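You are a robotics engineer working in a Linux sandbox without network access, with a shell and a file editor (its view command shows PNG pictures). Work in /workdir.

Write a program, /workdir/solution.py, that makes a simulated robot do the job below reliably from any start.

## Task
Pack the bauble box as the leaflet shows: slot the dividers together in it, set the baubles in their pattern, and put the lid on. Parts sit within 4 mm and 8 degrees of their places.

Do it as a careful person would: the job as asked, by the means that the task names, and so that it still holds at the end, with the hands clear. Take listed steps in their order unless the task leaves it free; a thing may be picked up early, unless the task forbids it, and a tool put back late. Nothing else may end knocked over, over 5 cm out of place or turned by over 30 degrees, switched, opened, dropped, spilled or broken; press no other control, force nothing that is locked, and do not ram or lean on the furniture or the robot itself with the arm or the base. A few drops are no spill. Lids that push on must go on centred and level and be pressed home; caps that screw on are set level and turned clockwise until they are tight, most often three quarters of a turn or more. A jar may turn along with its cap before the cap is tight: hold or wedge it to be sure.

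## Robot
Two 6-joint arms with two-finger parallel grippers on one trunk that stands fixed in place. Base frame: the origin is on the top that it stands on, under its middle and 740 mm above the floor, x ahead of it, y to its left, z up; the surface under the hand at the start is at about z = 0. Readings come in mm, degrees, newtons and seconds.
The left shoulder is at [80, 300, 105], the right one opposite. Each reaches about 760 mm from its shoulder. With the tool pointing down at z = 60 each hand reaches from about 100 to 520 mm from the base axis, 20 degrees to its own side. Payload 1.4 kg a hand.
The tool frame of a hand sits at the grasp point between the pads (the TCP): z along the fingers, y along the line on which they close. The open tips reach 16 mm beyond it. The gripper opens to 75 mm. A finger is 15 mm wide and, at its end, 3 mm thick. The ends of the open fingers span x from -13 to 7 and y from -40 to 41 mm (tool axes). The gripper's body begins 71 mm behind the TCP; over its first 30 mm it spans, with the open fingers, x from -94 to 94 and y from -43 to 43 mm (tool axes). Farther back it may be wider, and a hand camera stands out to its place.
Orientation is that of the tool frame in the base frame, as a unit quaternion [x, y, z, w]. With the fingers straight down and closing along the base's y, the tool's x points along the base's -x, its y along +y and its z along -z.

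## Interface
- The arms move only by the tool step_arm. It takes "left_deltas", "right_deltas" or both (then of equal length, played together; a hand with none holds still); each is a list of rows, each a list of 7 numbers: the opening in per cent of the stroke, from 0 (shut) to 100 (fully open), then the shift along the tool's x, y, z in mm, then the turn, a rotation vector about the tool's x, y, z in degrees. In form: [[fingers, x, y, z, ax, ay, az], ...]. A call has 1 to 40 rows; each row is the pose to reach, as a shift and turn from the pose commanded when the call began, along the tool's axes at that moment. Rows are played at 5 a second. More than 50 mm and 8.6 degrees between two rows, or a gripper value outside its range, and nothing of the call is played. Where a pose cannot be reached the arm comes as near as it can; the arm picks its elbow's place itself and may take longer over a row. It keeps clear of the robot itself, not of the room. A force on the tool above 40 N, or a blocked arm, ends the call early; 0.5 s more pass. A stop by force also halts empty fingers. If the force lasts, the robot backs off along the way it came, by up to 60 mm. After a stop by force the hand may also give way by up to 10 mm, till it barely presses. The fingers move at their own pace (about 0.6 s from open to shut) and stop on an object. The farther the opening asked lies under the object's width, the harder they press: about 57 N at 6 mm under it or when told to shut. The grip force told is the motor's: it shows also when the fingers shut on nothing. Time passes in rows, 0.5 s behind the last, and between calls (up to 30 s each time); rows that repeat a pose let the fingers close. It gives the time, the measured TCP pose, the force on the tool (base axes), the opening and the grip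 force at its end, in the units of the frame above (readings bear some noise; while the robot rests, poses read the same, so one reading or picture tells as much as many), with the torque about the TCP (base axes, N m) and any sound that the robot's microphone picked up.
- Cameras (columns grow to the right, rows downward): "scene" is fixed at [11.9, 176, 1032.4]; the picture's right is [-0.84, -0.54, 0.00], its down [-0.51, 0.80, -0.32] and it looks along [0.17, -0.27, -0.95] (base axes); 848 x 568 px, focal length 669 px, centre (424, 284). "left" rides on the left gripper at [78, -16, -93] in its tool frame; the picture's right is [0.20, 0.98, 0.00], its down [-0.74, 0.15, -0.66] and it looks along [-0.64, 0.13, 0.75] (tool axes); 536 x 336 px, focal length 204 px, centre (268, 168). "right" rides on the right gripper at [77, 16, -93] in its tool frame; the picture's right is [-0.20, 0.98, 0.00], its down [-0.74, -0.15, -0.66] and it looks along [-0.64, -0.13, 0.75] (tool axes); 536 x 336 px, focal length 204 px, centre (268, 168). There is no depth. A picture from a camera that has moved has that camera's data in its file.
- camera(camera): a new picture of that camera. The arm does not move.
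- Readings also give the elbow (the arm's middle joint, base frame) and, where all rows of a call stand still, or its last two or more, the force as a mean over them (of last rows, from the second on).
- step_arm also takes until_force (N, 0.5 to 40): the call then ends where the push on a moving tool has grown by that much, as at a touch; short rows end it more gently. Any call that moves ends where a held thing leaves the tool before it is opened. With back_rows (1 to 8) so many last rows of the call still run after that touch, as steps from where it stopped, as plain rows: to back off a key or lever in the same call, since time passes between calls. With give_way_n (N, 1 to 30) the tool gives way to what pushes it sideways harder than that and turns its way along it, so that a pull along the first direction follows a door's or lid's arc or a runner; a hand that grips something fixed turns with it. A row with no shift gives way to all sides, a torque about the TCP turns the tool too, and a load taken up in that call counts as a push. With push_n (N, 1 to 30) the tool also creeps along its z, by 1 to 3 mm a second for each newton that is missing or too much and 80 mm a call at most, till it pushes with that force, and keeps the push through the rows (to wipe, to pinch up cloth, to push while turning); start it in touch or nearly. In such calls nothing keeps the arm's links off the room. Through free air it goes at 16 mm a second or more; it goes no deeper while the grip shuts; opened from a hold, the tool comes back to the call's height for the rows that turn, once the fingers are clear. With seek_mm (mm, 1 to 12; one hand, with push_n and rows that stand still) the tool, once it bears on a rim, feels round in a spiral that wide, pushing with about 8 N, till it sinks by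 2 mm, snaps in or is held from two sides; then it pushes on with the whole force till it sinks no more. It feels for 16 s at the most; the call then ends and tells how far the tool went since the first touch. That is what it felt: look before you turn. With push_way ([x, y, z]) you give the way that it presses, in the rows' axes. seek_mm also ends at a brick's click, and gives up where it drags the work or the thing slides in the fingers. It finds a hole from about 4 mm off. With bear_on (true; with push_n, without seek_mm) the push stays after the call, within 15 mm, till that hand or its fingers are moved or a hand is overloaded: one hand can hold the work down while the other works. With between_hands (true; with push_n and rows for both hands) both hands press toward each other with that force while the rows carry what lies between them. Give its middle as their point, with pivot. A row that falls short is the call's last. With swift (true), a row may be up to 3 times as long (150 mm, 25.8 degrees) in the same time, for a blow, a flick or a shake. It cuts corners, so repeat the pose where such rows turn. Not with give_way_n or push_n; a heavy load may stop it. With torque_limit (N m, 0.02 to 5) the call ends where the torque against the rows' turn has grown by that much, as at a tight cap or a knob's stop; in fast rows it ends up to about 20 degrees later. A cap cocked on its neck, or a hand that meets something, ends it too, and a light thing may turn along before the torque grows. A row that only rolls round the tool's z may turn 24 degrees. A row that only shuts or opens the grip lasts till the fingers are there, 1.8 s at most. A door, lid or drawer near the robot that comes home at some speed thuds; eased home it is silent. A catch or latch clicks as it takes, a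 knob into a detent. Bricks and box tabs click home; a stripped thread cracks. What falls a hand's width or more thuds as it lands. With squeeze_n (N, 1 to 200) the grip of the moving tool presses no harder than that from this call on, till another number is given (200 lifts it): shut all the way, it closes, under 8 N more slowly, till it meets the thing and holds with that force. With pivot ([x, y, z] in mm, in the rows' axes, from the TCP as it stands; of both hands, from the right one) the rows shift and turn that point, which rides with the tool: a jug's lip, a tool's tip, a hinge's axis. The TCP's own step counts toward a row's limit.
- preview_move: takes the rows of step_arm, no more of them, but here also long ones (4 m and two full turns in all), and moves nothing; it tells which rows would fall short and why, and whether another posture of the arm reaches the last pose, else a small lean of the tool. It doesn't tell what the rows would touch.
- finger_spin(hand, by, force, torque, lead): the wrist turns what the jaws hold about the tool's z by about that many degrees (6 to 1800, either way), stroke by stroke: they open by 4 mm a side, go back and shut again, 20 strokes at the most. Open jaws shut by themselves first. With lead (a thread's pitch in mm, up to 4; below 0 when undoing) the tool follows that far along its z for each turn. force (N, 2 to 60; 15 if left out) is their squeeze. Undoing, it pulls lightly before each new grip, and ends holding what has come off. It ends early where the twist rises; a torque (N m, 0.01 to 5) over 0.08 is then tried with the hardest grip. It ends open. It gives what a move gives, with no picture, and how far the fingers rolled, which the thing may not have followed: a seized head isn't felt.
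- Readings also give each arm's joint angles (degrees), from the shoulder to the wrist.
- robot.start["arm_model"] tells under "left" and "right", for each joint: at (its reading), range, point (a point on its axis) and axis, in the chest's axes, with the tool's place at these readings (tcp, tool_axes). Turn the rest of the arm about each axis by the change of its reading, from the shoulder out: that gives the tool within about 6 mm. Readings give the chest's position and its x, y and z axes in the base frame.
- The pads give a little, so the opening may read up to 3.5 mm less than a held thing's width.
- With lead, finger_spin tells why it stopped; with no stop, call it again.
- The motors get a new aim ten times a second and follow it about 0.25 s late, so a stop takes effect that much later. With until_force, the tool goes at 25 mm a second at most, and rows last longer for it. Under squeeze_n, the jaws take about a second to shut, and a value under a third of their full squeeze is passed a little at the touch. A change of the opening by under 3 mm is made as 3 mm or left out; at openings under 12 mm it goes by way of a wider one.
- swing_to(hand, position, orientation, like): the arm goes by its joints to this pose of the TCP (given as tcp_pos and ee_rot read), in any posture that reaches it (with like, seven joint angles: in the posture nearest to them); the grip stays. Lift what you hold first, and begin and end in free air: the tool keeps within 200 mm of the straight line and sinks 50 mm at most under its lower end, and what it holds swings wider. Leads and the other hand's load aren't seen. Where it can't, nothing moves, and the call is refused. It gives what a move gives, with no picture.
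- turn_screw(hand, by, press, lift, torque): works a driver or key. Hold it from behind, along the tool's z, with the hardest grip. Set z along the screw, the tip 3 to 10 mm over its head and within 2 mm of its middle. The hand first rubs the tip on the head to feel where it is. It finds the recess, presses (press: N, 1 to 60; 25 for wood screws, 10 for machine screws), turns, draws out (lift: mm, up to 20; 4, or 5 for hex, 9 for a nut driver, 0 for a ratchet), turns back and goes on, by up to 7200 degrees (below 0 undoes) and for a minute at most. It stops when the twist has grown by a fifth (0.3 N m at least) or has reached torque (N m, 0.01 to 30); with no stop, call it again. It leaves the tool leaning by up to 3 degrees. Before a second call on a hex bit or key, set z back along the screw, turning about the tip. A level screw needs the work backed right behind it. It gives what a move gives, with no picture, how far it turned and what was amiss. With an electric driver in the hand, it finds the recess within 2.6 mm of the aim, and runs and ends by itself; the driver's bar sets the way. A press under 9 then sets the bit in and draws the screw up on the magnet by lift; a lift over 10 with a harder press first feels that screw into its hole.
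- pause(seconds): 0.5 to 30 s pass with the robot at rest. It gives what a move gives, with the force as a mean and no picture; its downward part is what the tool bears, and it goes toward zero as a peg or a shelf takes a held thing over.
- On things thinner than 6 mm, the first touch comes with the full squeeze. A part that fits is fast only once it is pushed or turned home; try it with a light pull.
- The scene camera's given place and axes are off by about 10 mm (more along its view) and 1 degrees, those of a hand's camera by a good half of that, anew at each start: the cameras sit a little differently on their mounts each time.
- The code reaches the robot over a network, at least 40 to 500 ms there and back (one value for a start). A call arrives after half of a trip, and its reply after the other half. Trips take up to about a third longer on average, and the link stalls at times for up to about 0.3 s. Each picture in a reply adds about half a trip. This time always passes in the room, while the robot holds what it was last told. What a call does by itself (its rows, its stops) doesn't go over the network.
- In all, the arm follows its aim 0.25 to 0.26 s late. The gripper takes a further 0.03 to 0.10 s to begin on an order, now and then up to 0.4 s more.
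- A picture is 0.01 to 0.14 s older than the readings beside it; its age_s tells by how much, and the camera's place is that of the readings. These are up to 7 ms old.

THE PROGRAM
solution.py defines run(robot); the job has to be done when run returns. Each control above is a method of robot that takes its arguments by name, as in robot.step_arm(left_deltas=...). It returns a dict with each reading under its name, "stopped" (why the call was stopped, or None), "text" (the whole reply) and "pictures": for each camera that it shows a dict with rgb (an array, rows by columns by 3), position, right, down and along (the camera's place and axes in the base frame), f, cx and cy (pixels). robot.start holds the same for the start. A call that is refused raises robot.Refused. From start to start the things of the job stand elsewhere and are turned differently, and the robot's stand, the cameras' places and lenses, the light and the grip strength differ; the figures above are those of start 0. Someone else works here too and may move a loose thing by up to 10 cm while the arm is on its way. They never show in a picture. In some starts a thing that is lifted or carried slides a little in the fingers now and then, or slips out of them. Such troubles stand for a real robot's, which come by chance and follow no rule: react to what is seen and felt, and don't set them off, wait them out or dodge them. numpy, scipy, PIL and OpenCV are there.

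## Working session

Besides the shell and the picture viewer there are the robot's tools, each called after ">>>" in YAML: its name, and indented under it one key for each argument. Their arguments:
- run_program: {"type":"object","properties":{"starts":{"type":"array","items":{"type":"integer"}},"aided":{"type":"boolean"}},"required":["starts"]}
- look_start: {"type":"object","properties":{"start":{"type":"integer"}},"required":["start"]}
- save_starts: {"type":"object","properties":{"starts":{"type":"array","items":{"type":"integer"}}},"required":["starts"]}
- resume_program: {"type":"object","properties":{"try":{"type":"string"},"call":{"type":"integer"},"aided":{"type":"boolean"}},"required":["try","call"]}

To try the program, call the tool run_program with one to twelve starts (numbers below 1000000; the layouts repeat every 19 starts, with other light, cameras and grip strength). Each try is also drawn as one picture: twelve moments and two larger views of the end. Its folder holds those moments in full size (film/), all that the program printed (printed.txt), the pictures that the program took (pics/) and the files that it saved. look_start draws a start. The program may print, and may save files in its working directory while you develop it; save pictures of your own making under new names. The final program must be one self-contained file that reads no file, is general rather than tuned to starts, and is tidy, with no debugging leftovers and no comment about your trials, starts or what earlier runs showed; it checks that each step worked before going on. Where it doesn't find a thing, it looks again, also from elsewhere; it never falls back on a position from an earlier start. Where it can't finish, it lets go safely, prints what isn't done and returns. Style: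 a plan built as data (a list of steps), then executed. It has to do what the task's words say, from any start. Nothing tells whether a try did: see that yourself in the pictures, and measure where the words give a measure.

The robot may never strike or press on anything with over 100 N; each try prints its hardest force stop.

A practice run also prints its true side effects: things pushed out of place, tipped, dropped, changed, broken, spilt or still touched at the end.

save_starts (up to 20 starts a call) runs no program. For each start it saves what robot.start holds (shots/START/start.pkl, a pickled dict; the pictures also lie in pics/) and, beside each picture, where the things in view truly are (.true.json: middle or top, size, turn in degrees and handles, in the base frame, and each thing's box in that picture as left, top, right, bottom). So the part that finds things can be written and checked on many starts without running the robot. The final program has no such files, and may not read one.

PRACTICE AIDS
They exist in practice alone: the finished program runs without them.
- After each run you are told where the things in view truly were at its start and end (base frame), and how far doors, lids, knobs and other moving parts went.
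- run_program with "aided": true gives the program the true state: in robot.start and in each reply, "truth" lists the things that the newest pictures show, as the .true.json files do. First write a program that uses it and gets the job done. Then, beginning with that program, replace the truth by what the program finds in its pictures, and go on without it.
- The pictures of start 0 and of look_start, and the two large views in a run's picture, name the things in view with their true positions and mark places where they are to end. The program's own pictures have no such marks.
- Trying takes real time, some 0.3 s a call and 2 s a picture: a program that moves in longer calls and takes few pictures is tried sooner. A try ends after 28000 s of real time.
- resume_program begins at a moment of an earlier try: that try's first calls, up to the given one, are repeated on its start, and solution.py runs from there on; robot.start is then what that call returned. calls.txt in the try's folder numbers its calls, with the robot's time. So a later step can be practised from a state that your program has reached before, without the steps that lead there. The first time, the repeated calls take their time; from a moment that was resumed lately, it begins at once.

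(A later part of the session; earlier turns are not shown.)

>>> run_program:
  starts: [306,307,308,309,310,311,312,313,314,315,316,317]

```text
start 306: the program ran to its end; ended at 800 s after 483 calls; force stops 0; side effects: none; picture: runs/056_start306/film.png
truly, at the start (base frame, mm): bauble box middle [325.0, 198.0, 27.0], turned -97.0 degrees; red divider middle [415.0, 497.0, 26.0], turned -91.0 degrees; red divider middle [463.0, 496.0, 26.0], turned -91.0 degrees; green divider middle [418.0, -50.0, 26.0], turned -87.0 degrees; green divider middle [466.0, -47.0, 26.0], turned -87.0 degrees; silver bauble middle [155.0, -77.0, 21.0], turned -117.0 degrees; gold bauble middle [142.0, 0.0, 21.0], turned -52.0 degrees; gold bauble middle [154.0, 93.0, 21.0], turned -5.0 degrees; gold bauble middle [364.0, -117.0, 33.0], turned -87.0 degrees; gold bauble middle [294.0, 7.0, 33.0], turned -87.0 degrees; red bauble middle [298.0, -57.0, 33.0], turned -87.0 degrees; red bauble middle [433.0, 104.0, 17.0], turned -90.0 degrees; red bauble middle [302.0, -121.0, 33.0], turned -87.0 degrees; red bauble middle [360.0, -53.0, 33.0], turned -87.0 degrees; window lid middle [276.0, 543.0, 37.0], turned 51.0 degrees; box leaflet middle [613.0, 208.0, 133.0], turned -89.0 degrees
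truly, at the end (base frame, mm): bauble box middle [325.0, 194.0, 27.0], turned -97.0 degrees; red divider middle [348.0, 191.0, 24.0], turned -97.0 degrees; red divider middle [303.0, 196.0, 24.0], turned -97.0 degrees; green divider middle [323.0, 171.0, 24.0], turned -7.0 degrees; green divider middle [328.0, 216.0, 24.0], turned -7.0 degrees; silver bauble middle [325.0, 193.0, 25.0], turned -63.0 degrees; gold bauble middle [321.0, 147.0, 25.0], turned -7.0 degrees; gold bauble middle [332.0, 240.0, 25.0], turned 38.0 degrees; gold bauble middle [370.0, 190.0, 25.0], turned -64.0 degrees; gold bauble middle [279.0, 199.0, 25.0], turned -64.0 degrees; red bauble middle [272.0, 153.0, 25.0], turned -73.0 degrees; red bauble middle [283.0, 246.0, 25.0], turned 70.0 degrees; red bauble middle [377.0, 235.0, 25.0], turned -34.0 degrees; red bauble middle [365.0, 142.0, 25.0], turned -64.0 degrees; window lid middle [326.0, 194.0, 58.0], turned -7.0 degrees; parts board middle [344.0, 498.0, 8.0], turned -91.0 degrees
The box is packed.

start 307: the program ran to its end; ended at 886 s after 514 calls; force stops 0; side effects: none; picture: runs/056_start307/film.png
truly, at the start (base frame, mm): bauble box middle [392.0, 55.0, 27.0], turned -60.0 degrees; red divider middle [395.0, 301.0, 26.0], turned -92.0 degrees; red divider middle [443.0, 300.0, 26.0], turned -92.0 degrees; green divider middle [432.0, -168.0, 26.0], turned -89.0 degrees; green divider middle [480.0, -167.0, 26.0], turned -89.0 degrees; silver bauble middle [152.0, -143.0, 21.0], turned 68.0 degrees; gold bauble middle [140.0, -64.0, 21.0], turned 49.0 degrees; gold bauble middle [139.0, -242.0, 21.0], turned 15.0 degrees; gold bauble middle [375.0, -233.0, 33.0], turned -89.0 degrees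; gold bauble middle [311.0, -106.0, 33.0], turned -89.0 degrees; red bauble middle [312.0, -170.0, 33.0], turned -89.0 degrees; red bauble middle [373.0, -105.0, 33.0], turned -89.0 degrees; red bauble middle [313.0, -234.0, 33.0], turned -89.0 degrees; red bauble middle [459.0, -322.0, 17.0], turned -148.0 degrees; window lid middle [277.0, 398.0, 37.0], turned -132.0 degrees; parts board middle [323.0, 303.0, 8.0], turned -92.0 degrees
truly, at the end (base frame, mm): bauble box middle [387.0, 55.0, 27.0], turned -61.0 degrees; red divider middle [407.0, 66.0, 24.0], turned 119.0 degrees; red divider middle [367.0, 44.0, 24.0], turned 119.0 degrees; green divider middle [398.0, 34.0, 24.0], turned -151.0 degrees; green divider middle [376.0, 75.0, 24.0], turned -151.0 degrees; silver bauble middle [386.0, 54.0, 25.0], turned 107.0 degrees; gold bauble middle [346.0, 32.0, 25.0], turned 79.0 degrees; gold bauble middle [427.0, 78.0, 25.0], turned 134.0 degrees; gold bauble middle [411.0, 15.0, 25.0], turned -57.0 degrees; gold bauble middle [365.0, 96.0, 25.0], turned -81.0 degrees; red bauble middle [368.0, -9.0, 25.0], turned -80.0 degrees; red bauble middle [322.0, 72.0, 25.0], turned -71.0 degrees; red bauble middle [451.0, 38.0, 25.0], turned -69.0 degrees; red bauble middle [403.0, 118.0, 25.0], turned -81.0 degrees; window lid middle [387.0, 55.0, 58.0], turned -151.0 degrees; parts board middle [322.0, 303.0, 8.0], turned -92.0 degrees
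The box is packed.

start 308: the program ran to its end; ended at 891 s after 495 calls; force stops 0; side effects: none; picture: runs/056_start308/film.png
truly, at the start (base frame, mm): bauble box middle [340.0, 195.0, 27.0], turned -63.0 degrees; red divider middle [430.0, 467.0, 26.0], turned -89.0 degrees; red divider middle [478.0, 467.0, 26.0], turned -89.0 degrees; green divider middle [421.0, -56.0, 26.0], turned -90.0 degrees; green divider middle [469.0, -56.0, 26.0], turned -90.0 degrees; silver bauble middle [144.0, 10.0, 21.0], turned 8.0 degrees; gold bauble middle [167.0, -87.0, 21.0], turned 53.0 degrees; gold bauble middle [167.0, 71.0, 21.0], turned -47.0 degrees; gold bauble middle [363.0, -121.0, 33.0], turned -90.0 degrees; gold bauble middle [301.0, 7.0, 33.0], turned -90.0 degrees; red bauble middle [423.0, 108.0, 17.0], turned 90.0 degrees; red bauble middle [363.0, 7.0, 33.0], turned -90.0 degrees; red bauble middle [301.0, -121.0, 33.0], turned -90.0 degrees; red bauble middle [363.0, -57.0, 33.0], turned -90.0 degrees; window lid middle [274.0, 470.0, 37.0], turned -176.0 degrees; parts board middle [358.0, 466.0, 8.0], turned -89.0 degrees
truly, at the end (base frame, mm): bauble box middle [332.0, 195.0, 27.0], turned -63.0 degrees; red divider middle [353.0, 205.0, 24.0], turned 116.0 degrees; red divider middle [311.0, 185.0, 24.0], turned 116.0 degrees; green divider middle [342.0, 175.0, 24.0], turned 26.0 degrees; green divider middle [322.0, 216.0, 24.0], turned 26.0 degrees; silver bauble middle [331.0, 195.0, 25.0], turned 56.0 degrees; gold bauble middle [374.0, 216.0, 25.0], turned 111.0 degrees; gold bauble middle [311.0, 238.0, 25.0], turned -1.0 degrees; gold bauble middle [352.0, 154.0, 25.0], turned -64.0 degrees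; gold bauble middle [289.0, 174.0, 25.0], turned -74.0 degrees; red bauble middle [268.0, 216.0, 25.0], turned -132.0 degrees; red bauble middle [310.0, 134.0, 25.0], turned -84.0 degrees; red bauble middle [352.0, 258.0, 25.0], turned -34.0 degrees; red bauble middle [394.0, 174.0, 25.0], turned -64.0 degrees; window lid middle [332.0, 195.0, 58.0], turned 116.0 degrees; parts board middle [359.0, 466.0, 8.0], turned -89.0 degrees
The box is packed.

start 309: the program ran to its end; ended at 1025 s after 528 calls; force stops 0; side effects: none; picture: runs/056_start309/film.png
truly, at the start (base frame, mm): bauble box middle [352.0, 47.0, 27.0], turned 83.0 degrees; red divider middle [416.0, 294.0, 26.0], turned -91.0 degrees; red divider middle [464.0, 293.0, 26.0], turned -91.0 degrees; green divider middle [412.0, -220.0, 26.0], turned -90.0 degrees; green divider middle [460.0, -220.0, 26.0], turned -90.0 degrees; silver bauble middle [135.0, -336.0, 17.0], turned -61.0 degrees; gold bauble middle [164.0, -188.0, 21.0], turned 59.0 degrees; gold bauble middle [230.0, -220.0, 33.0], turned -90.0 degrees; gold bauble middle [354.0, -284.0, 33.0], turned -90.0 degrees; gold bauble middle [292.0, -156.0, 33.0], turned -90.0 degrees; red bauble middle [292.0, -220.0, 33.0], turned -90.0 degrees; red bauble middle [354.0, -156.0, 33.0], turned -90.0 degrees; red bauble middle [292.0, -284.0, 33.0], turned -90.0 degrees; red bauble middle [354.0, -220.0, 33.0], turned -90.0 degrees; window lid middle [267.0, 263.0, 37.0], turned 86.0 degrees; parts board middle [344.0, 296.0, 8.0], turned -91.0 degrees
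truly, at the end (base frame, mm): bauble box middle [351.0, 53.0, 27.0], turned 83.0 degrees; red divider middle [373.0, 50.0, 24.0], turned -97.0 degrees; red divider middle [328.0, 56.0, 24.0], turned -97.0 degrees; green divider middle [347.0, 30.0, 24.0], turned 173.0 degrees; green divider middle [354.0, 76.0, 24.0], turned 173.0 degrees; silver bauble middle [351.0, 53.0, 25.0], turned 43.0 degrees; gold bauble middle [305.0, 61.0, 25.0], turned 105.0 degrees; gold bauble middle [346.0, 7.0, 25.0], turned -47.0 degrees; gold bauble middle [397.0, 47.0, 25.0], turned -47.0 degrees; gold bauble middle [358.0, 101.0, 25.0], turned -69.0 degrees; red bauble middle [298.0, 12.0, 25.0], turned -57.0 degrees; red bauble middle [311.0, 108.0, 25.0], turned -46.0 degrees; red bauble middle [404.0, 94.0, 25.0], turned -47.0 degrees; red bauble middle [391.0, 1.0, 25.0], turned -40.0 degrees; window lid middle [351.0, 53.0, 58.0], turned 83.0 degrees; parts board middle [344.0, 296.0, 8.0], turned -91.0 degrees
The box is packed.

start 310: the program ran to its end; ended at 809 s after 483 calls; force stops 0; side effects: none; picture: runs/056_start310/film.png
truly, at the start (base frame, mm): bauble box middle [308.0, 183.0, 27.0], turned 79.0 degrees; red divider middle [423.0, 467.0, 26.0], turned -86.0 degrees; red divider middle [470.0, 470.0, 26.0], turned -86.0 degrees; green divider middle [412.0, -20.0, 26.0], turned -90.0 degrees; green divider middle [460.0, -20.0, 26.0], turned -90.0 degrees; silver bauble middle [142.0, -9.0, 21.0], turned -45.0 degrees; gold bauble middle [147.0, -98.0, 21.0], turned -6.0 degrees; gold bauble middle [153.0, 56.0, 21.0], turned -10.0 degrees; gold bauble middle [302.0, -172.0, 17.0], turned -180.0 degrees; gold bauble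 middle [292.0, 44.0, 33.0], turned -90.0 degrees; red bauble middle [292.0, -20.0, 33.0], turned -90.0 degrees; red bauble middle [354.0, 44.0, 33.0], turned -90.0 degrees; red bauble middle [292.0, -84.0, 33.0], turned -90.0 degrees; red bauble middle [354.0, -20.0, 33.0], turned -90.0 degrees; window lid middle [309.0, 369.0, 37.0], turned -83.0 degrees; parts board middle [351.0, 461.0, 8.0], turned -86.0 degrees
truly, at the end (base frame, mm): bauble box middle [303.0, 181.0, 27.0], turned 79.0 degrees; red divider middle [326.0, 177.0, 24.0], turned -101.0 degrees; red divider middle [281.0, 186.0, 24.0], turned -101.0 degrees; green divider middle [299.0, 159.0, 24.0], turned -11.0 degrees; green divider middle [308.0, 204.0, 24.0], turned -11.0 degrees; silver bauble middle [304.0, 181.0, 25.0], turned -4.0 degrees; gold bauble middle [295.0, 134.0, 25.0], turned 35.0 degrees; gold bauble middle [257.0, 190.0, 25.0], turned 28.0 degrees; gold bauble middle [349.0, 173.0, 25.0], turned 18.0 degrees; gold bauble middle [313.0, 228.0, 25.0], turned -61.0 degrees; red bauble middle [250.0, 144.0, 25.0], turned -75.0 degrees; red bauble middle [265.0, 235.0, 25.0], turned -68.0 degrees; red bauble middle [357.0, 220.0, 25.0], turned -41.0 degrees; red bauble middle [339.0, 127.0, 25.0], turned -71.0 degrees; window lid middle [304.0, 180.0, 58.0], turned -101.0 degrees; parts board middle [351.0, 461.0, 8.0], turned -86.0 degrees
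The box is packed.

start 311: the program ran to its end; ended at 901 s after 534 calls; force stops 0; side effects: none; picture: runs/056_start311/film.png
truly, at the start (base frame, mm): bauble box middle [317.0, 126.0, 27.0], turned -9.0 degrees; red divider middle [417.0, 384.0, 26.0], turned -93.0 degrees; red divider middle [465.0, 381.0, 26.0], turned -93.0 degrees; green divider middle [412.0, -120.0, 26.0], turned -90.0 degrees; green divider middle [460.0, -120.0, 26.0], turned -90.0 degrees; silver bauble middle [166.0, -232.0, 21.0], turned 159.0 degrees; gold bauble middle [137.0, -165.0, 21.0], turned 84.0 degrees; gold bauble middle [169.0, -57.0, 21.0], turned 126.0 degrees; gold bauble middle [354.0, -184.0, 33.0], turned -90.0 degrees; gold bauble middle [292.0, -56.0, 33.0], turned -90.0 degrees; red bauble middle [446.0, -264.0, 18.0], turned -180.0 degrees; red bauble middle [291.0, -123.0, 33.0], turned 0.0 degrees; red bauble middle [292.0, -184.0, 33.0], turned -90.0 degrees; red bauble middle [354.0, -120.0, 33.0], turned -90.0 degrees; window lid middle [261.0, 338.0, 37.0], turned 110.0 degrees; parts board middle [345.0, 388.0, 8.0], turned -93.0 degrees
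truly, at the end (base frame, mm): bauble box middle [312.0, 123.0, 27.0], turned -9.0 degrees; red divider middle [316.0, 146.0, 24.0], turned 171.0 degrees; red divider middle [308.0, 100.0, 24.0], turned 171.0 degrees; green divider middle [335.0, 120.0, 24.0], turned -99.0 degrees; green divider middle [289.0, 127.0, 24.0], turned -100.0 degrees; silver bauble middle [313.0, 125.0, 25.0], turned -150.0 degrees; gold bauble middle [320.0, 172.0, 25.0], turned 106.0 degrees; gold bauble middle [304.0, 77.0, 25.0], turned 157.0 degrees; gold bauble middle [360.0, 117.0, 25.0], turned -58.0 degrees; gold bauble middle [265.0, 132.0, 25.0], turned -59.0 degrees; red bauble middle [273.0, 178.0, 25.0], turned -159.0 degrees; red bauble middle [257.0, 85.0, 25.0], turned -20.0 degrees; red bauble middle [366.0, 163.0, 25.0], turned -49.0 degrees; red bauble middle [350.0, 70.0, 25.0], turned -70.0 degrees; window lid middle [311.0, 123.0, 58.0], turned 81.0 degrees; parts board middle [345.0, 388.0, 8.0], turned -93.0 degrees
The box is packed.

start 312: the program ran to its end; ended at 968 s after 534 calls; force stops 0; side effects: none; picture: runs/056_start312/film.png
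truly, at the start (base frame, mm): bauble box middle [350.0, 145.0, 27.0], turned -93.0 degrees; red divider middle [407.0, 364.0, 26.0], turned -93.0 degrees; red divider middle [455.0, 361.0, 26.0], turned -93.0 degrees; green divider middle [412.0, -120.0, 26.0], turned -90.0 degrees; green divider middle [460.0, -120.0, 26.0], turned -90.0 degrees; silver bauble middle [164.0, -152.0, 21.0], turned -4.0 degrees; gold bauble middle [135.0, -7.0, 21.0], turned -165.0 degrees; gold bauble middle [166.0, -81.0, 21.0], turned -167.0 degrees; gold bauble middle [354.0, -184.0, 33.0], turned -90.0 degrees; gold bauble middle [292.0, -56.0, 33.0], turned -90.0 degrees; red bauble middle [292.0, -120.0, 33.0], turned -90.0 degrees; red bauble middle [354.0, -56.0, 33.0], turned -90.0 degrees; red bauble middle [292.0, -184.0, 33.0], turned -90.0 degrees; red bauble middle [354.0, -120.0, 33.0], turned -90.0 degrees; window lid middle [267.0, 396.0, 37.0], turned -150.0 degrees; parts board middle [335.0, 368.0, 8.0], turned -93.0 degrees
truly, at the end (base frame, mm): bauble box middle [352.0, 148.0, 27.0], turned -93.0 degrees; red divider middle [375.0, 146.0, 24.0], turned -93.0 degrees; red divider middle [329.0, 149.0, 24.0], turned 86.0 degrees; green divider middle [351.0, 125.0, 24.0], turned -3.0 degrees; green divider middle [354.0, 170.0, 24.0], turned -4.0 degrees; silver bauble middle [351.0, 148.0, 25.0], turned 43.0 degrees; gold bauble middle [306.0, 149.0, 25.0], turned -125.0 degrees; gold bauble middle [350.0, 100.0, 25.0], turned -126.0 degrees; gold bauble middle [399.0, 144.0, 25.0], turned -55.0 degrees; gold bauble middle [357.0, 195.0, 25.0], turned -54.0 degrees; red bauble middle [303.0, 105.0, 25.0], turned -60.0 degrees; red bauble middle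 [308.0, 197.0, 25.0], turned -65.0 degrees; red bauble middle [400.0, 191.0, 25.0], turned -43.0 degrees; red bauble middle [394.0, 97.0, 25.0], turned -83.0 degrees; window lid middle [352.0, 148.0, 58.0], turned 177.0 degrees; parts board middle [335.0, 368.0, 8.0], turned -93.0 degrees
red divider in the first guides: the fingers don't get down to the red divider
red bauble in the third corner: the red bauble in the third corner doesn't sit right
pink lid on the box: the red bauble in the third corner doesn't sit right
The box is packed.

start 313: the program ran to its end; ended at 901 s after 501 calls; force stops 0; side effects: none; picture: runs/056_start313/film.png
truly, at the start (base frame, mm): bauble box middle [277.0, 138.0, 27.0], turned 124.0 degrees; red divider middle [415.0, 405.0, 26.0], turned -78.0 degrees; red divider middle [462.0, 415.0, 26.0], turned -78.0 degrees; green divider middle [418.0, -111.0, 26.0], turned -90.0 degrees; green divider middle [466.0, -111.0, 26.0], turned -90.0 degrees; silver bauble middle [132.0, -198.0, 21.0], turned -92.0 degrees; gold bauble middle [158.0, -131.0, 21.0], turned 3.0 degrees; gold bauble middle [137.0, -58.0, 21.0], turned 165.0 degrees; gold bauble middle [406.0, -264.0, 17.0], turned 95.0 degrees; gold bauble middle [297.0, -48.0, 33.0], turned -90.0 degrees; red bauble middle [298.0, -112.0, 33.0], turned -90.0 degrees; red bauble middle [359.0, -48.0, 33.0], turned -90.0 degrees; red bauble middle [298.0, -176.0, 33.0], turned -90.0 degrees; red bauble middle [360.0, -112.0, 33.0], turned -90.0 degrees; window lid middle [282.0, 474.0, 37.0], turned 161.0 degrees; parts board middle [345.0, 391.0, 8.0], turned -78.0 degrees
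truly, at the end (base frame, mm): bauble box middle [269.0, 139.0, 27.0], turned 124.0 degrees; red divider middle [287.0, 152.0, 24.0], turned 123.0 degrees; red divider middle [249.0, 127.0, 24.0], turned 124.0 degrees; green divider middle [281.0, 120.0, 24.0], turned -146.0 degrees; green divider middle [256.0, 158.0, 24.0], turned -147.0 degrees; silver bauble middle [269.0, 139.0, 25.0], turned -8.0 degrees; gold bauble middle [294.0, 99.0, 25.0], turned 38.0 degrees; gold bauble middle [230.0, 113.0, 25.0], turned -163.0 degrees; gold bauble middle [309.0, 164.0, 25.0], turned 86.0 degrees; gold bauble middle [245.0, 178.0, 25.0], turned -67.0 degrees; red bauble middle [255.0, 75.0, 25.0], turned -67.0 degrees; red bauble middle [204.0, 152.0, 25.0], turned -88.0 degrees; red bauble middle [281.0, 204.0, 25.0], turned -57.0 degrees; red bauble middle [333.0, 127.0, 25.0], turned -77.0 degrees; window lid middle [268.0, 139.0, 58.0], turned 124.0 degrees; parts board middle [345.0, 391.0, 8.0], turned -78.0 degrees
The box is packed.

start 314: the program ran to its end; ended at 948 s after 542 calls; force stops 0; side effects: none; picture: runs/056_start314/film.png
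truly, at the start (base frame, mm): bauble box middle [291.0, 159.0, 27.0], turned 156.0 degrees; red divider middle [363.0, 397.0, 26.0], turned -84.0 degrees; red divider middle [411.0, 402.0, 26.0], turned -84.0 degrees; green divider middle [362.0, -120.0, 26.0], turned -90.0 degrees; green divider middle [410.0, -120.0, 26.0], turned -90.0 degrees; silver bauble middle [116.0, -158.0, 21.0], turned 53.0 degrees; gold bauble middle [180.0, -56.0, 33.0], turned -90.0 degrees; gold bauble middle [113.0, -43.0, 21.0], turned 131.0 degrees; gold bauble middle [242.0, -56.0, 33.0], turned -90.0 degrees; red bauble middle [403.0, -276.0, 17.0], turned -142.0 degrees; red bauble middle [354.0, 29.0, 18.0], turned -90.0 degrees; red bauble middle [242.0, -184.0, 33.0], turned -90.0 degrees; red bauble middle [304.0, -120.0, 33.0], turned -90.0 degrees; window lid middle [240.0, 384.0, 37.0], turned -84.0 degrees; parts board middle [291.0, 389.0, 8.0], turned -84.0 degrees; box leaflet middle [559.0, 151.0, 133.0], turned -90.0 degrees
truly, at the end (base frame, mm): bauble box middle [285.0, 157.0, 27.0], turned 156.0 degrees; red divider middle [294.0, 178.0, 24.0], turned 156.0 degrees; red divider middle [276.0, 136.0, 24.0], turned 156.0 degrees; green divider middle [307.0, 148.0, 24.0], turned -113.0 degrees; green divider middle [264.0, 167.0, 24.0], turned -114.0 degrees; silver bauble middle [287.0, 156.0, 25.0], turned 131.0 degrees; gold bauble middle [267.0, 113.0, 25.0], turned -64.0 degrees; gold bauble middle [327.0, 138.0, 25.0], turned 179.0 degrees; gold bauble middle [305.0, 199.0, 25.0], turned -53.0 degrees; gold bauble middle [242.0, 175.0, 25.0], turned -65.0 degrees; red bauble middle [261.0, 218.0, 25.0], turned -62.0 degrees; red bauble middle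 [223.0, 132.0, 25.0], turned -53.0 degrees; red bauble middle [346.0, 181.0, 25.0], turned -43.0 degrees; red bauble middle [309.0, 93.0, 25.0], turned -74.0 degrees; window lid middle [285.0, 157.0, 58.0], turned -114.0 degrees; parts board middle [293.0, 389.0, 8.0], turned -84.0 degrees
The box is packed.

start 315: the program ran to its end; ended at 1117 s after 575 calls; force stops 0; side effects: none; picture: runs/056_start315/film.png
truly, at the start (base frame, mm): bauble box middle [261.0, 35.0, 27.0], turned 75.0 degrees; red divider middle [402.0, 289.0, 26.0], turned -100.0 degrees; red divider middle [449.0, 280.0, 26.0], turned -100.0 degrees; green divider middle [412.0, -220.0, 26.0], turned -90.0 degrees; green divider middle [460.0, -220.0, 26.0], turned -90.0 degrees; silver bauble middle [142.0, -327.0, 21.0], turned -100.0 degrees; gold bauble middle [230.0, -156.0, 33.0], turned -90.0 degrees; gold bauble middle [156.0, -201.0, 21.0], turned -38.0 degrees; gold bauble middle [354.0, -284.0, 33.0], turned -90.0 degrees; gold bauble middle [292.0, -156.0, 33.0], turned -90.0 degrees; red bauble middle [292.0, -220.0, 33.0], turned -90.0 degrees; red bauble middle [449.0, -61.0, 17.0], turned -162.0 degrees; red bauble middle [292.0, -284.0, 33.0], turned -90.0 degrees; red bauble middle [394.0, -387.0, 17.0], turned -127.0 degrees; window lid middle [288.0, 366.0, 37.0], turned 113.0 degrees; parts board middle [331.0, 301.0, 8.0], turned -100.0 degrees
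truly, at the end (base frame, mm): bauble box middle [266.0, 39.0, 27.0], turned 75.0 degrees; red divider middle [288.0, 33.0, 24.0], turned 75.0 degrees; red divider middle [244.0, 45.0, 24.0], turned 75.0 degrees; green divider middle [259.0, 17.0, 24.0], turned -15.0 degrees; green divider middle [272.0, 61.0, 24.0], turned -15.0 degrees; silver bauble middle [266.0, 40.0, 25.0], turned 6.0 degrees; gold bauble middle [220.0, 52.0, 25.0], turned -66.0 degrees; gold bauble middle [254.0, -6.0, 25.0], turned -3.0 degrees; gold bauble middle [311.0, 27.0, 25.0], turned -36.0 degrees; gold bauble middle [277.0, 84.0, 25.0], turned -57.0 degrees; red bauble middle [208.0, 7.0, 25.0], turned -45.0 degrees; red bauble middle [233.0, 98.0, 25.0], turned -56.0 degrees; red bauble middle [299.0, -18.0, 25.0], turned -44.0 degrees; red bauble middle [323.0, 71.0, 25.0], turned -65.0 degrees; window lid middle [267.0, 39.0, 58.0], turned 75.0 degrees; parts board middle [331.0, 301.0, 8.0], turned -100.0 degrees
red bauble in the first corner: the red bauble doesn't lie as it did
The box is packed.

start 316: the program ran to its end; ended at 877 s after 525 calls; force stops 0; side effects: none; picture: runs/056_start316/film.png
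truly, at the start (base frame, mm): bauble box middle [272.0, 119.0, 27.0], turned -51.0 degrees; red divider middle [411.0, 365.0, 26.0], turned -90.0 degrees; red divider middle [459.0, 365.0, 26.0], turned -90.0 degrees; green divider middle [412.0, -120.0, 26.0], turned -90.0 degrees; green divider middle [460.0, -120.0, 26.0], turned -90.0 degrees; silver bauble middle [136.0, -201.0, 17.0], turned 107.0 degrees; gold bauble middle [152.0, -32.0, 21.0], turned 128.0 degrees; gold bauble middle [145.0, -114.0, 21.0], turned 112.0 degrees; gold bauble middle [470.0, -273.0, 18.0], turned 125.0 degrees; gold bauble middle [292.0, -56.0, 33.0], turned -90.0 degrees; red bauble middle [292.0, -120.0, 33.0], turned -90.0 degrees; red bauble middle [354.0, -56.0, 33.0], turned -90.0 degrees; red bauble middle [292.0, -184.0, 33.0], turned -90.0 degrees; red bauble middle [354.0, -120.0, 33.0], turned -90.0 degrees; window lid middle [274.0, 456.0, 37.0], turned 8.0 degrees; parts board middle [339.0, 365.0, 8.0], turned -90.0 degrees
truly, at the end (base frame, mm): bauble box middle [267.0, 120.0, 27.0], turned -51.0 degrees; red divider middle [284.0, 134.0, 24.0], turned 129.0 degrees; red divider middle [249.0, 105.0, 24.0], turned 129.0 degrees; green divider middle [281.0, 101.0, 24.0], turned -141.0 degrees; green divider middle [252.0, 138.0, 24.0], turned -141.0 degrees; silver bauble middle [266.0, 119.0, 25.0], turned -38.0 degrees; gold bauble middle [236.0, 157.0, 25.0], turned 157.0 degrees; gold bauble middle [296.0, 84.0, 25.0], turned 150.0 degrees; gold bauble middle [304.0, 149.0, 25.0], turned -162.0 degrees; gold bauble middle [230.0, 91.0, 25.0], turned -83.0 degrees; red bauble middle [260.0, 53.0, 25.0], turned -71.0 degrees; red bauble middle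 [201.0, 126.0, 25.0], turned -61.0 degrees; red bauble middle [273.0, 186.0, 25.0], turned -51.0 degrees; red bauble middle [331.0, 113.0, 25.0], turned -72.0 degrees; window lid middle [267.0, 119.0, 58.0], turned -51.0 degrees; parts board middle [339.0, 365.0, 8.0], turned -90.0 degrees
The box is packed.

start 317: the program ran to its end; ended at 709 s after 431 calls; force stops 0; side effects: none; picture: runs/056_start317/film.png
truly, at the start (base frame, mm): bauble box middle [341.0, 234.0, 27.0], turned 111.0 degrees; red divider middle [429.0, 470.0, 26.0], turned -87.0 degrees; red divider middle [477.0, 473.0, 26.0], turned -87.0 degrees; green divider middle [421.0, -59.0, 26.0], turned -89.0 degrees; green divider middle [469.0, -58.0, 26.0], turned -89.0 degrees; silver bauble middle [172.0, -94.0, 21.0], turned -64.0 degrees; gold bauble middle [162.0, -29.0, 21.0], turned -62.0 degrees; gold bauble middle [239.0, -61.0, 33.0], turned -89.0 degrees; gold bauble middle [363.0, -123.0, 33.0], turned -89.0 degrees; gold bauble middle [300.0, 4.0, 33.0], turned -89.0 degrees; red bauble middle [301.0, -60.0, 33.0], turned -89.0 degrees; red bauble middle [301.0, -124.0, 33.0], turned -89.0 degrees; red bauble middle [363.0, -59.0, 33.0], turned -89.0 degrees; window lid middle [269.0, 558.0, 33.0], turned -75.0 degrees; parts board middle [357.0, 466.0, 8.0], turned -87.0 degrees; box leaflet middle [615.0, 220.0, 133.0], turned -90.0 degrees
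truly, at the end (base frame, mm): bauble box middle [338.0, 236.0, 27.0], turned 111.0 degrees; red divider middle [359.0, 244.0, 24.0], turned 111.0 degrees; red divider middle [316.0, 227.0, 24.0], turned 111.0 degrees; green divider middle [346.0, 215.0, 24.0], turned 22.0 degrees; green divider middle [330.0, 258.0, 24.0], turned 21.0 degrees; silver bauble middle [338.0, 237.0, 25.0], turned -13.0 degrees; gold bauble middle [294.0, 219.0, 25.0], turned -13.0 degrees; gold bauble middle [356.0, 193.0, 25.0], turned -48.0 degrees; gold bauble middle [379.0, 253.0, 25.0], turned -54.0 degrees; gold bauble middle [320.0, 280.0, 25.0], turned -39.0 degrees; red bauble middle [310.0, 176.0, 25.0], turned -89.0 degrees; red bauble middle [275.0, 263.0, 25.0], turned -57.0 degrees; red bauble middle [362.0, 297.0, 25.0], turned -31.0 degrees; red bauble middle [397.0, 210.0, 25.0], turned -58.0 degrees; window lid middle [338.0, 237.0, 58.0], turned -159.0 degrees; parts board middle [357.0, 466.0, 8.0], turned -87.0 degrees
The box is packed.
```

```bash
cd /workdir; ls runs/056_start312; cat tmp/check_end.py
cat > tmp/end056.txt <<'EOF'
306: bauble box middle [325.0, 194.0, 27.0], turned -97.0 degrees; red divider middle [348.0, 191.0, 24.0], turned -97.0 degrees; red divider middle [303.0, 196.0, 24.0], turned -97.0 degrees; green divider middle [323.0, 171.0, 24.0], turned -7.0 degrees; green divider middle [328.0, 216.0, 24.0], turned -7.0 degrees; silver bauble middle [325.0, 193.0, 25.0], turned -63.0 degrees; gold bauble middle [321.0, 147.0, 25.0], turned -7.0 degrees; gold bauble middle [332.0, 240.0, 25.0], turned 38.0 degrees; gold bauble middle [370.0, 190.0, 25.0], turned -64.0 degrees; gold bauble middle [279.0, 199.0, 25.0], turned -64.0 degrees; red bauble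 middle [272.0, 153.0, 25.0], turned -73.0 degrees; red bauble middle [283.0, 246.0, 25.0], turned 70.0 degrees; red bauble middle [377.0, 235.0, 25.0], turned -34.0 degrees; red bauble middle [365.0, 142.0, 25.0], turned -64.0 degrees; window lid middle [326.0, 194.0, 58.0], turned -7.0 degrees
307: bauble box middle [387.0, 55.0, 27.0], turned -61.0 degrees; red divider middle [407.0, 66.0, 24.0], turned 119.0 degrees; red divider middle [367.0, 44.0, 24.0], turned 119.0 degrees; green divider middle [398.0, 34.0, 24.0], turned -151.0 degrees; green divider middle [376.0, 75.0, 24.0], turned -151.0 degrees; silver bauble middle [386.0, 54.0, 25.0], turned 107.0 degrees; gold bauble middle [346.0, 32.0, 25.0], turned 79.0 degrees; gold bauble middle [427.0, 78.0, 25.0], turned 134.0 degrees; gold bauble middle [411.0, 15.0, 25.0], turned -57.0 degrees; gold bauble middle [365.0, 96.0, 25.0], turned -81.0 degrees; red bauble middle [368.0, -9.0, 25.0], turned -80.0 degrees; red bauble middle [322.0, 72.0, 25.0], turned -71.0 degrees; red bauble middle [451.0, 38.0, 25.0], turned -69.0 degrees; red bauble middle [403.0, 118.0, 25.0], turned -81.0 degrees; window lid middle [387.0, 55.0, 58.0], turned -151.0 degrees
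308: bauble box middle [332.0, 195.0, 27.0], turned -63.0 degrees; red divider middle [353.0, 205.0, 24.0], turned 116.0 degrees; red divider middle [311.0, 185.0, 24.0], turned 116.0 degrees; green divider middle [342.0, 175.0, 24.0], turned 26.0 degrees; green divider middle [322.0, 216.0, 24.0], turned 26.0 degrees; silver bauble middle [331.0, 195.0, 25.0], turned 56.0 degrees; gold bauble middle [374.0, 216.0, 25.0], turned 111.0 degrees; gold bauble middle [311.0, 238.0, 25.0], turned -1.0 degrees; gold bauble middle [352.0, 154.0, 25.0], turned -64.0 degrees; gold bauble middle [289.0, 174.0, 25.0], turned -74.0 degrees; red bauble middle [268.0, 216.0, 25.0], turned -132.0 degrees; red bauble middle [310.0, 134.0, 25.0], turned -84.0 degrees; red bauble middle [352.0, 258.0, 25.0], turned -34.0 degrees; red bauble middle [394.0, 174.0, 25.0], turned -64.0 degrees; window lid middle [332.0, 195.0, 58.0], turned 116.0 degrees
309: bauble box middle [351.0, 53.0, 27.0], turned 83.0 degrees; red divider middle [373.0, 50.0, 24.0], turned -97.0 degrees; red divider middle [328.0, 56.0, 24.0], turned -97.0 degrees; green divider middle [347.0, 30.0, 24.0], turned 173.0 degrees; green divider middle [354.0, 76.0, 24.0], turned 173.0 degrees; silver bauble middle [351.0, 53.0, 25.0], turned 43.0 degrees; gold bauble middle [305.0, 61.0, 25.0], turned 105.0 degrees; gold bauble middle [346.0, 7.0, 25.0], turned -47.0 degrees; gold bauble middle [397.0, 47.0, 25.0], turned -47.0 degrees; gold bauble middle [358.0, 101.0, 25.0], turned -69.0 degrees; red bauble middle [298.0, 12.0, 25.0], turned -57.0 degrees; red bauble middle [311.0, 108.0, 25.0], turned -46.0 degrees; red bauble middle [404.0, 94.0, 25.0], turned -47.0 degrees; red bauble middle [391.0, 1.0, 25.0], turned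 -40.0 degrees; window lid middle [351.0, 53.0, 58.0], turned 83.0 degrees
310: bauble box middle [303.0, 181.0, 27.0], turned 79.0 degrees; red divider middle [326.0, 177.0, 24.0], turned -101.0 degrees; red divider middle [281.0, 186.0, 24.0], turned -101.0 degrees; green divider middle [299.0, 159.0, 24.0], turned -11.0 degrees; green divider middle [308.0, 204.0, 24.0], turned -11.0 degrees; silver bauble middle [304.0, 181.0, 25.0], turned -4.0 degrees; gold bauble middle [295.0, 134.0, 25.0], turned 35.0 degrees; gold bauble middle [257.0, 190.0, 25.0], turned 28.0 degrees; gold bauble middle [349.0, 173.0, 25.0], turned 18.0 degrees; gold bauble middle [313.0, 228.0, 25.0], turned -61.0 degrees; red bauble middle [250.0, 144.0, 25.0], turned -75.0 degrees; red bauble middle [265.0, 235.0, 25.0], turned -68.0 degrees; red bauble middle [357.0, 220.0, 25.0], turned -41.0 degrees; red bauble middle [339.0, 127.0, 25.0], turned -71.0 degrees; window lid middle [304.0, 180.0, 58.0], turned -101.0 degrees
311: bauble box middle [312.0, 123.0, 27.0], turned -9.0 degrees; red divider middle [316.0, 146.0, 24.0], turned 171.0 degrees; red divider middle [308.0, 100.0, 24.0], turned 171.0 degrees; green divider middle [335.0, 120.0, 24.0], turned -99.0 degrees; green divider middle [289.0, 127.0, 24.0], turned -100.0 degrees; silver bauble middle [313.0, 125.0, 25.0], turned -150.0 degrees; gold bauble middle [320.0, 172.0, 25.0], turned 106.0 degrees; gold bauble middle [304.0, 77.0, 25.0], turned 157.0 degrees; gold bauble middle [360.0, 117.0, 25.0], turned -58.0 degrees; gold bauble middle [265.0, 132.0, 25.0], turned -59.0 degrees; red bauble middle [273.0, 178.0, 25.0], turned -159.0 degrees; red bauble middle [257.0, 85.0, 25.0], turned -20.0 degrees; red bauble middle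 [366.0, 163.0, 25.0], turned -49.0 degrees; red bauble middle [350.0, 70.0, 25.0], turned -70.0 degrees; window lid middle [311.0, 123.0, 58.0], turned 81.0 degrees
312: bauble box middle [352.0, 148.0, 27.0], turned -93.0 degrees; red divider middle [375.0, 146.0, 24.0], turned -93.0 degrees; red divider middle [329.0, 149.0, 24.0], turned 86.0 degrees; green divider middle [351.0, 125.0, 24.0], turned -3.0 degrees; green divider middle [354.0, 170.0, 24.0], turned -4.0 degrees; silver bauble middle [351.0, 148.0, 25.0], turned 43.0 degrees; gold bauble middle [306.0, 149.0, 25.0], turned -125.0 degrees; gold bauble middle [350.0, 100.0, 25.0], turned -126.0 degrees; gold bauble middle [399.0, 144.0, 25.0], turned -55.0 degrees; gold bauble middle [357.0, 195.0, 25.0], turned -54.0 degrees; red bauble middle [303.0, 105.0, 25.0], turned -60.0 degrees; red bauble middle [308.0, 197.0, 25.0], turned -65.0 degrees; red bauble middle [400.0, 191.0, 25.0], turned -43.0 degrees; red bauble middle [394.0, 97.0, 25.0], turned -83.0 degrees; window lid middle [352.0, 148.0, 58.0], turned 177.0 degrees
313: bauble box middle [269.0, 139.0, 27.0], turned 124.0 degrees; red divider middle [287.0, 152.0, 24.0], turned 123.0 degrees; red divider middle [249.0, 127.0, 24.0], turned 124.0 degrees; green divider middle [281.0, 120.0, 24.0], turned -146.0 degrees; green divider middle [256.0, 158.0, 24.0], turned -147.0 degrees; silver bauble middle [269.0, 139.0, 25.0], turned -8.0 degrees; gold bauble middle [294.0, 99.0, 25.0], turned 38.0 degrees; gold bauble middle [230.0, 113.0, 25.0], turned -163.0 degrees; gold bauble middle [309.0, 164.0, 25.0], turned 86.0 degrees; gold bauble middle [245.0, 178.0, 25.0], turned -67.0 degrees; red bauble middle [255.0, 75.0, 25.0], turned -67.0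 degrees; red bauble middle [204.0, 152.0, 25.0], turned -88.0 degrees; red bauble middle [281.0, 204.0, 25.0], turned -57.0 degrees; red bauble middle [333.0, 127.0, 25.0], turned -77.0 degrees; window lid middle [268.0, 139.0, 58.0], turned 124.0 degrees
314: bauble box middle [285.0, 157.0, 27.0], turned 156.0 degrees; red divider middle [294.0, 178.0, 24.0], turned 156.0 degrees; red divider middle [276.0, 136.0, 24.0], turned 156.0 degrees; green divider middle [307.0, 148.0, 24.0], turned -113.0 degrees; green divider middle [264.0, 167.0, 24.0], turned -114.0 degrees; silver bauble middle [287.0, 156.0, 25.0], turned 131.0 degrees; gold bauble middle [267.0, 113.0, 25.0], turned -64.0 degrees; gold bauble middle [327.0, 138.0, 25.0], turned 179.0 degrees; gold bauble middle [305.0, 199.0, 25.0], turned -53.0 degrees; gold bauble middle [242.0, 175.0, 25.0], turned -65.0 degrees; red bauble middle [261.0, 218.0, 25.0], turned -62.0 degrees; red bauble middle [223.0, 132.0, 25.0], turned -53.0 degrees; red bauble middle [346.0, 181.0, 25.0], turned -43.0 degrees; red bauble middle [309.0, 93.0, 25.0], turned -74.0 degrees; window lid middle [285.0, 157.0, 58.0], turned -114.0 degrees
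315: bauble box middle [266.0, 39.0, 27.0], turned 75.0 degrees; red divider middle [288.0, 33.0, 24.0], turned 75.0 degrees; red divider middle [244.0, 45.0, 24.0], turned 75.0 degrees; green divider middle [259.0, 17.0, 24.0], turned -15.0 degrees; green divider middle [272.0, 61.0, 24.0], turned -15.0 degrees; silver bauble middle [266.0, 40.0, 25.0], turned 6.0 degrees; gold bauble middle [220.0, 52.0, 25.0], turned -66.0 degrees; gold bauble middle [254.0, -6.0, 25.0], turned -3.0 degrees; gold bauble middle [311.0, 27.0, 25.0], turned -36.0 degrees; gold bauble middle [277.0, 84.0, 25.0], turned -57.0 degrees; red bauble middle [208.0, 7.0, 25.0], turned -45.0 degrees; red bauble middle [233.0, 98.0, 25.0], turned -56.0 degrees; red bauble middle [299.0, -18.0, 25.0], turned -44.0 degrees; red bauble middle [323.0, 71.0, 25.0], turned -65.0 degrees; window lid middle [267.0, 39.0, 58.0], turned 75.0 degrees
316: bauble box middle [267.0, 120.0, 27.0], turned -51.0 degrees; red divider middle [284.0, 134.0, 24.0], turned 129.0 degrees; red divider middle [249.0, 105.0, 24.0], turned 129.0 degrees; green divider middle [281.0, 101.0, 24.0], turned -141.0 degrees; green divider middle [252.0, 138.0, 24.0], turned -141.0 degrees; silver bauble middle [266.0, 119.0, 25.0], turned -38.0 degrees; gold bauble middle [236.0, 157.0, 25.0], turned 157.0 degrees; gold bauble middle [296.0, 84.0, 25.0], turned 150.0 degrees; gold bauble middle [304.0, 149.0, 25.0], turned -162.0 degrees; gold bauble middle [230.0, 91.0, 25.0], turned -83.0 degrees; red bauble middle [260.0, 53.0, 25.0], turned -71.0 degrees; red bauble middle [201.0, 126.0, 25.0], turned -61.0 degrees; red bauble middle [273.0, 186.0, 25.0], turned -51.0 degrees; red bauble middle [331.0, 113.0, 25.0], turned -72.0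 degrees; window lid middle [267.0, 119.0, 58.0], turned -51.0 degrees
317: bauble box middle [338.0, 236.0, 27.0], turned 111.0 degrees; red divider middle [359.0, 244.0, 24.0], turned 111.0 degrees; red divider middle [316.0, 227.0, 24.0], turned 111.0 degrees; green divider middle [346.0, 215.0, 24.0], turned 22.0 degrees; green divider middle [330.0, 258.0, 24.0], turned 21.0 degrees; silver bauble middle [338.0, 237.0, 25.0], turned -13.0 degrees; gold bauble middle [294.0, 219.0, 25.0], turned -13.0 degrees; gold bauble middle [356.0, 193.0, 25.0], turned -48.0 degrees; gold bauble middle [379.0, 253.0, 25.0], turned -54.0 degrees; gold bauble middle [320.0, 280.0, 25.0], turned -39.0 degrees; red bauble middle [310.0, 176.0, 25.0], turned -89.0 degrees; red bauble middle [275.0, 263.0, 25.0], turned -57.0 degrees; red bauble middle [362.0, 297.0, 25.0], turned -31.0 degrees; red bauble middle [397.0, 210.0, 25.0], turned -58.0 degrees; window lid middle [338.0, 237.0, 58.0], turned -159.0 degrees
EOF
python3 tmp/check_end.py tmp/end056.txt; grep -l -i -E "thud|left the tool" runs/056_start*/calls.txt; head -5 runs/056_start312/calls.txt
```

```text
calls.txt
film
film.png
pics
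printed.txt
solution.py
import re,sys,numpy as np
def check(name,line):
    items=[(m.group(1).strip(),np.array(eval(m.group(2))),float(m.group(3))) for m in re.finditer(r'([a-z ]+) middle (\[[^\]]+\]), turned (-?[\d.]+)',line)]
    box=[i for i in items if i[0]=='bauble box'][0]; a=np.radians(box[2]); R=np.array([[np.cos(a),np.sin(a)],[-np.sin(a),np.cos(a)]])
    worst={}; cells=set(); zs={}; ang=0
    for n,p,t in items:
        q=R@(p-box[1])[:2]
        if n.endswith('bauble'):
            c=np.round(q/47); e=np.linalg.norm(q-47*c); cells.add(tuple(c))
            assert {'silver bauble':0,'gold bauble':1,'red bauble':2}[n]==np.abs(c).sum(),(name,n,c)
        elif n=='red divider': e=np.hypot(q[0],abs(q[1])-23.5); ang=max(ang,abs((t-box[2]+90)%180-90))
        elif n=='green divider': e=np.hypot(q[1],abs(q[0])-23.5); ang=max(ang,abs((t-box[2])%180-90))
        elif n=='window lid': e=np.linalg.norm(q); ang=max(ang,abs((t-box[2]+45)%90-45))
        else: continue
        k=n.split()[-1]; worst[k]=max(worst.get(k,0),e); zs.setdefault(k,set()).add(p[2])
    print(name,len(cells),{k:round(v,1) for k,v in worst.items()},{k:sorted(map(float,v)) for k,v in zs.items()},'yaw',ang)
for l in open(sys.argv[1]):
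    if l.strip(): check(*l.split(':',1))
306 9 {'divider': np.float64(1.6), 'bauble': np.float64(2.4), 'lid': np.float64(1.0)} {'divider': [24.0], 'bauble': [25.0], 'lid': [58.0]} yaw 0
307 9 {'divider': np.float64(0.7), 'bauble': np.float64(2.5), 'lid': 0} {'divider': [24.0], 'bauble': [25.0], 'lid': [58.0]} yaw 0
308 9 {'divider': np.float64(1.2), 'bauble': np.float64(2.7), 'lid': 0} {'divider': [24.0], 'bauble': [25.0], 'lid': [58.0]} yaw 1.0
309 9 {'divider': np.float64(1.3), 'bauble': np.float64(2.8), 'lid': 0} {'divider': [24.0], 'bauble': [25.0], 'lid': [58.0]} yaw 0
310 9 {'divider': np.float64(1.2), 'bauble': np.float64(2.1), 'lid': np.float64(1.4)} {'divider': [24.0], 'bauble': [25.0], 'lid': [58.0]} yaw 0
311 9 {'divider': np.float64(0.7), 'bauble': np.float64(2.7), 'lid': np.float64(1.0)} {'divider': [24.0], 'bauble': [25.0], 'lid': [58.0]} yaw 1.0
312 9 {'divider': np.float64(1.7), 'bauble': np.float64(3.0), 'lid': 0} {'divider': [24.0], 'bauble': [25.0], 'lid': [58.0]} yaw 1.0
313 9 {'divider': np.float64(1.5), 'bauble': np.float64(2.3), 'lid': np.float64(1.0)} {'divider': [24.0], 'bauble': [25.0], 'lid': [58.0]} yaw 1.0
314 9 {'divider': np.float64(0.8), 'bauble': np.float64(2.2), 'lid': 0} {'divider': [24.0], 'bauble': [25.0], 'lid': [58.0]} yaw 1.0
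315 9 {'divider': np.float64(1.2), 'bauble': np.float64(1.5), 'lid': np.float64(1.0)} {'divider': [24.0], 'bauble': [25.0], 'lid': [58.0]} yaw 0
316 9 {'divider': np.float64(1.5), 'bauble': np.float64(2.1), 'lid': np.float64(1.0)} {'divider': [24.0], 'bauble': [25.0], 'lid': [58.0]} yaw 0
317 9 {'divider': np.float64(1.0), 'bauble': np.float64(3.0), 'lid': np.float64(1.0)} {'divider': [24.0], 'bauble': [25.0], 'lid': [58.0]} yaw 1.0
1 1.1 s swing_to
2 2.1 s swing_to
3 4.5 s step_arm
4 7.1 s step_arm
5 7.4 s camera
```

View /workdir/runs/056_start312/film.png

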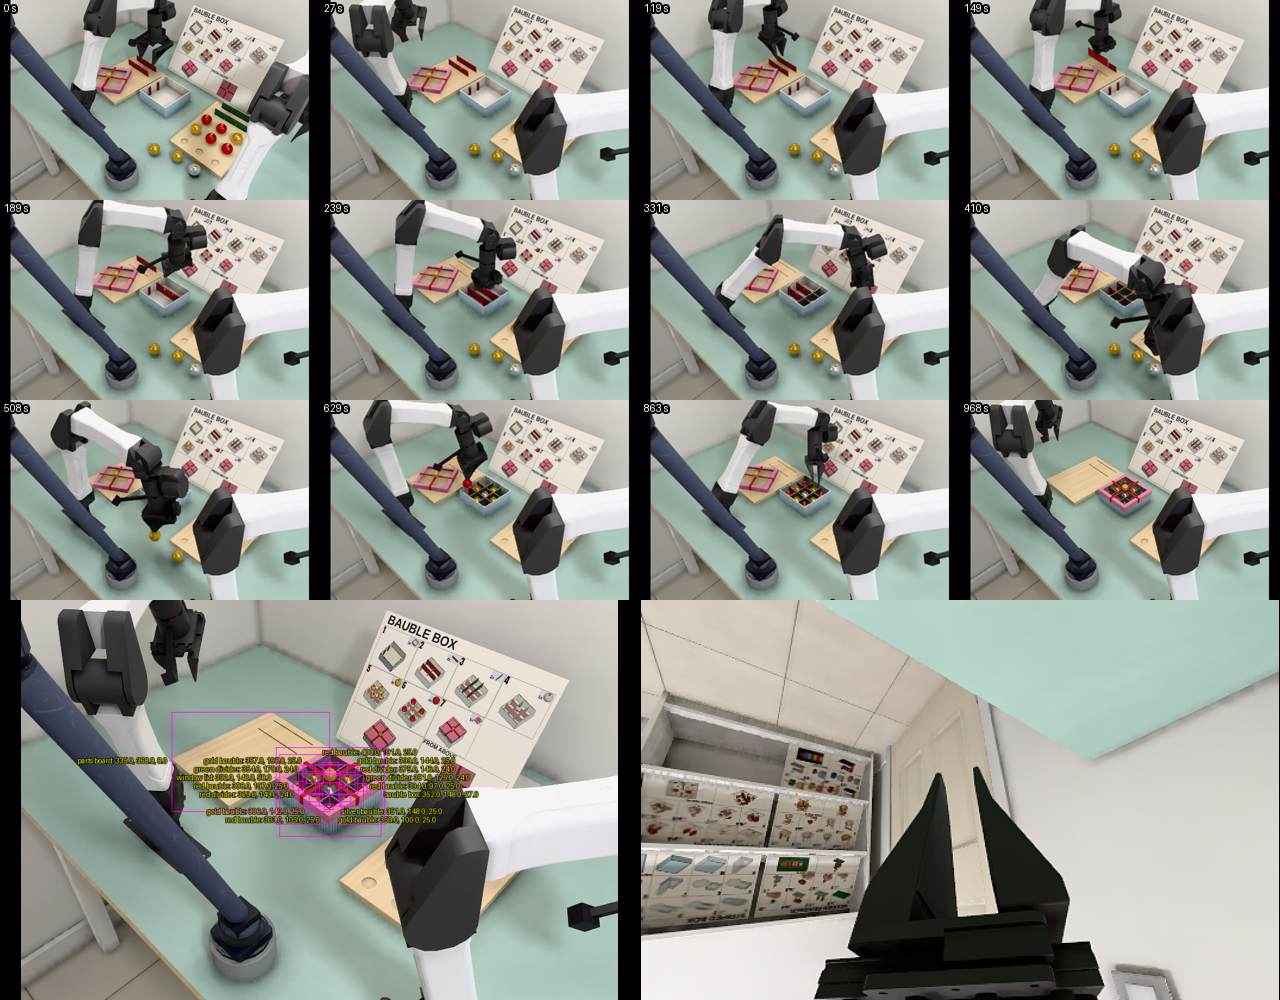

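```bash
cd /workdir; sed -n 25,60p runs/056_start312/calls.txt | tr '\n' ';'; cat tmp/t120.py; ls runs/056_start312/pics | head -40 | tr '\n' ' '; grep -h "down \[" runs/054_start*/dev.txt runs/046_start*/dev.txt | wc -l; grep -B1 -A3 -h "refit.*divider\|inspect the red divider" runs/055_start103/dev.txt | head -20
```

```text
25 108.0 s step_arm;26 110.7 s step_arm;27 111.0 s camera;28 119.5 s step_arm;29 119.8 s camera;30 122.2 s step_arm;31 123.9 s step_arm;32 124.9 s step_arm;33 125.9 s step_arm;34 127.8 s step_arm;35 130.7 s step_arm;36 133.2 s step_arm;37 133.5 s camera;38 140.4 s step_arm;39 140.7 s camera;40 143.1 s step_arm;41 144.7 s step_arm;42 145.7 s step_arm;43 146.0 s camera;44 148.7 s step_arm;45 151.1 s step_arm;46 151.4 s camera;47 153.2 s step_arm;48 154.2 s step_arm;49 155.2 s step_arm;50 156.3 s step_arm;51 158.0 s step_arm;52 160.4 s step_arm;53 161.6 s step_arm;54 163.4 s step_arm;55 165.5 s step_arm;56 167.1 s step_arm;57 168.9 s step_arm;58 170.1 s step_arm;59 170.4 s camera;60 171.7 s step_arm;import sys, glob, os, cv2, numpy as np
run = sys.argv[1]; want = eval(sys.argv[2]); cols = int(sys.argv[3]) if len(sys.argv) > 3 else 3
d = f'/workdir/runs/{run}'
cams = [l.split() for l in open(d + '/calls.txt') if 'camera' in l]
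pics = sorted(p for p in glob.glob(d + '/pics/*.png') if not os.path.basename(p).startswith('000'))
tiles = []
for c, p in zip(cams, pics):
    if int(c[0]) in want:
        im = cv2.imread(p); cv2.putText(im, f'#{c[0]} {c[1]}s {os.path.basename(p)}', (5, 15), 0, 0.5, (0, 0, 255), 1); tiles.append(im)
while len(tiles) % cols: tiles.append(0 * tiles[0])
cv2.imwrite('s.png', np.vstack([np.hstack(tiles[i:i + cols]) for i in range(0, len(tiles), cols)]))
print(len(cams), len(pics))
000_left.json 000_left.png 000_right.json 000_right.png 000_scene.json 000_scene.png 006_left.json 006_left.png 008_left.json 008_left.png 011_left.json 011_left.png 015_left.json 015_left.png 019_right.json 019_right.png 022_right.json 022_right.png 026_right.json 026_right.png 029_right.json 029_right.png 032_right.json 032_right.png 036_left.json 036_left.png 039_left.json 039_left.png 049_left.json 049_left.png 052_left.json 052_left.png 056_left.json 056_left.png 060_left.json 060_left.png 075_left.json 075_left.png 089_left.json 089_left.png 744
 107.2 #37 p14     refit True [408.1 363.2   6. ] | est-true [ 1.1 -0.8  0. ] tilt 0/0 dyaw 0.4 
 107.2 #37 p14   inspect the red divider True [408.1 363.2   6. ] | est-true [ 1.1 -0.8  0. ] tilt 0/0 dyaw 0.4
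 112.9 #39 p15     refit False [408.1 363.2   6. ] | est-true [ 1.1 -0.8  0. ] tilt 0/0 dyaw 0.4 
 118.0 #42 p15      down [ 0.4 -0.1 -0.5]
 119.4 #44 p16     held open 1.6 [-11.4  -0.   38.2] | est-true [ 0.9 -0.8  0. ] tilt 0/1 dyaw 0.5 
--
 172.0 #74 p20     refit True [456.8 360.9   6. ] | est-true [ 1.8 -0.1  0. ] tilt 0/0 dyaw 0.5 
 172.0 #74 p20   inspect the red divider True [456.8 360.9   6. ] | est-true [ 1.8 -0.1  0. ] tilt 0/0 dyaw 0.5
 178.3 #76 p21     refit False [456.8 360.9   6. ] | est-true [ 1.8 -0.1  0. ] tilt 0/0 dyaw 0.5 
 183.2 #79 p21      down [ 0.6  0.4 -1.3]
 184.1 #81 p22     held open 1.6 [-8.9 -0.  39.1] | est-true [ 1.1 -0.1  0. ] tilt 0/1 dyaw 0.5 
```

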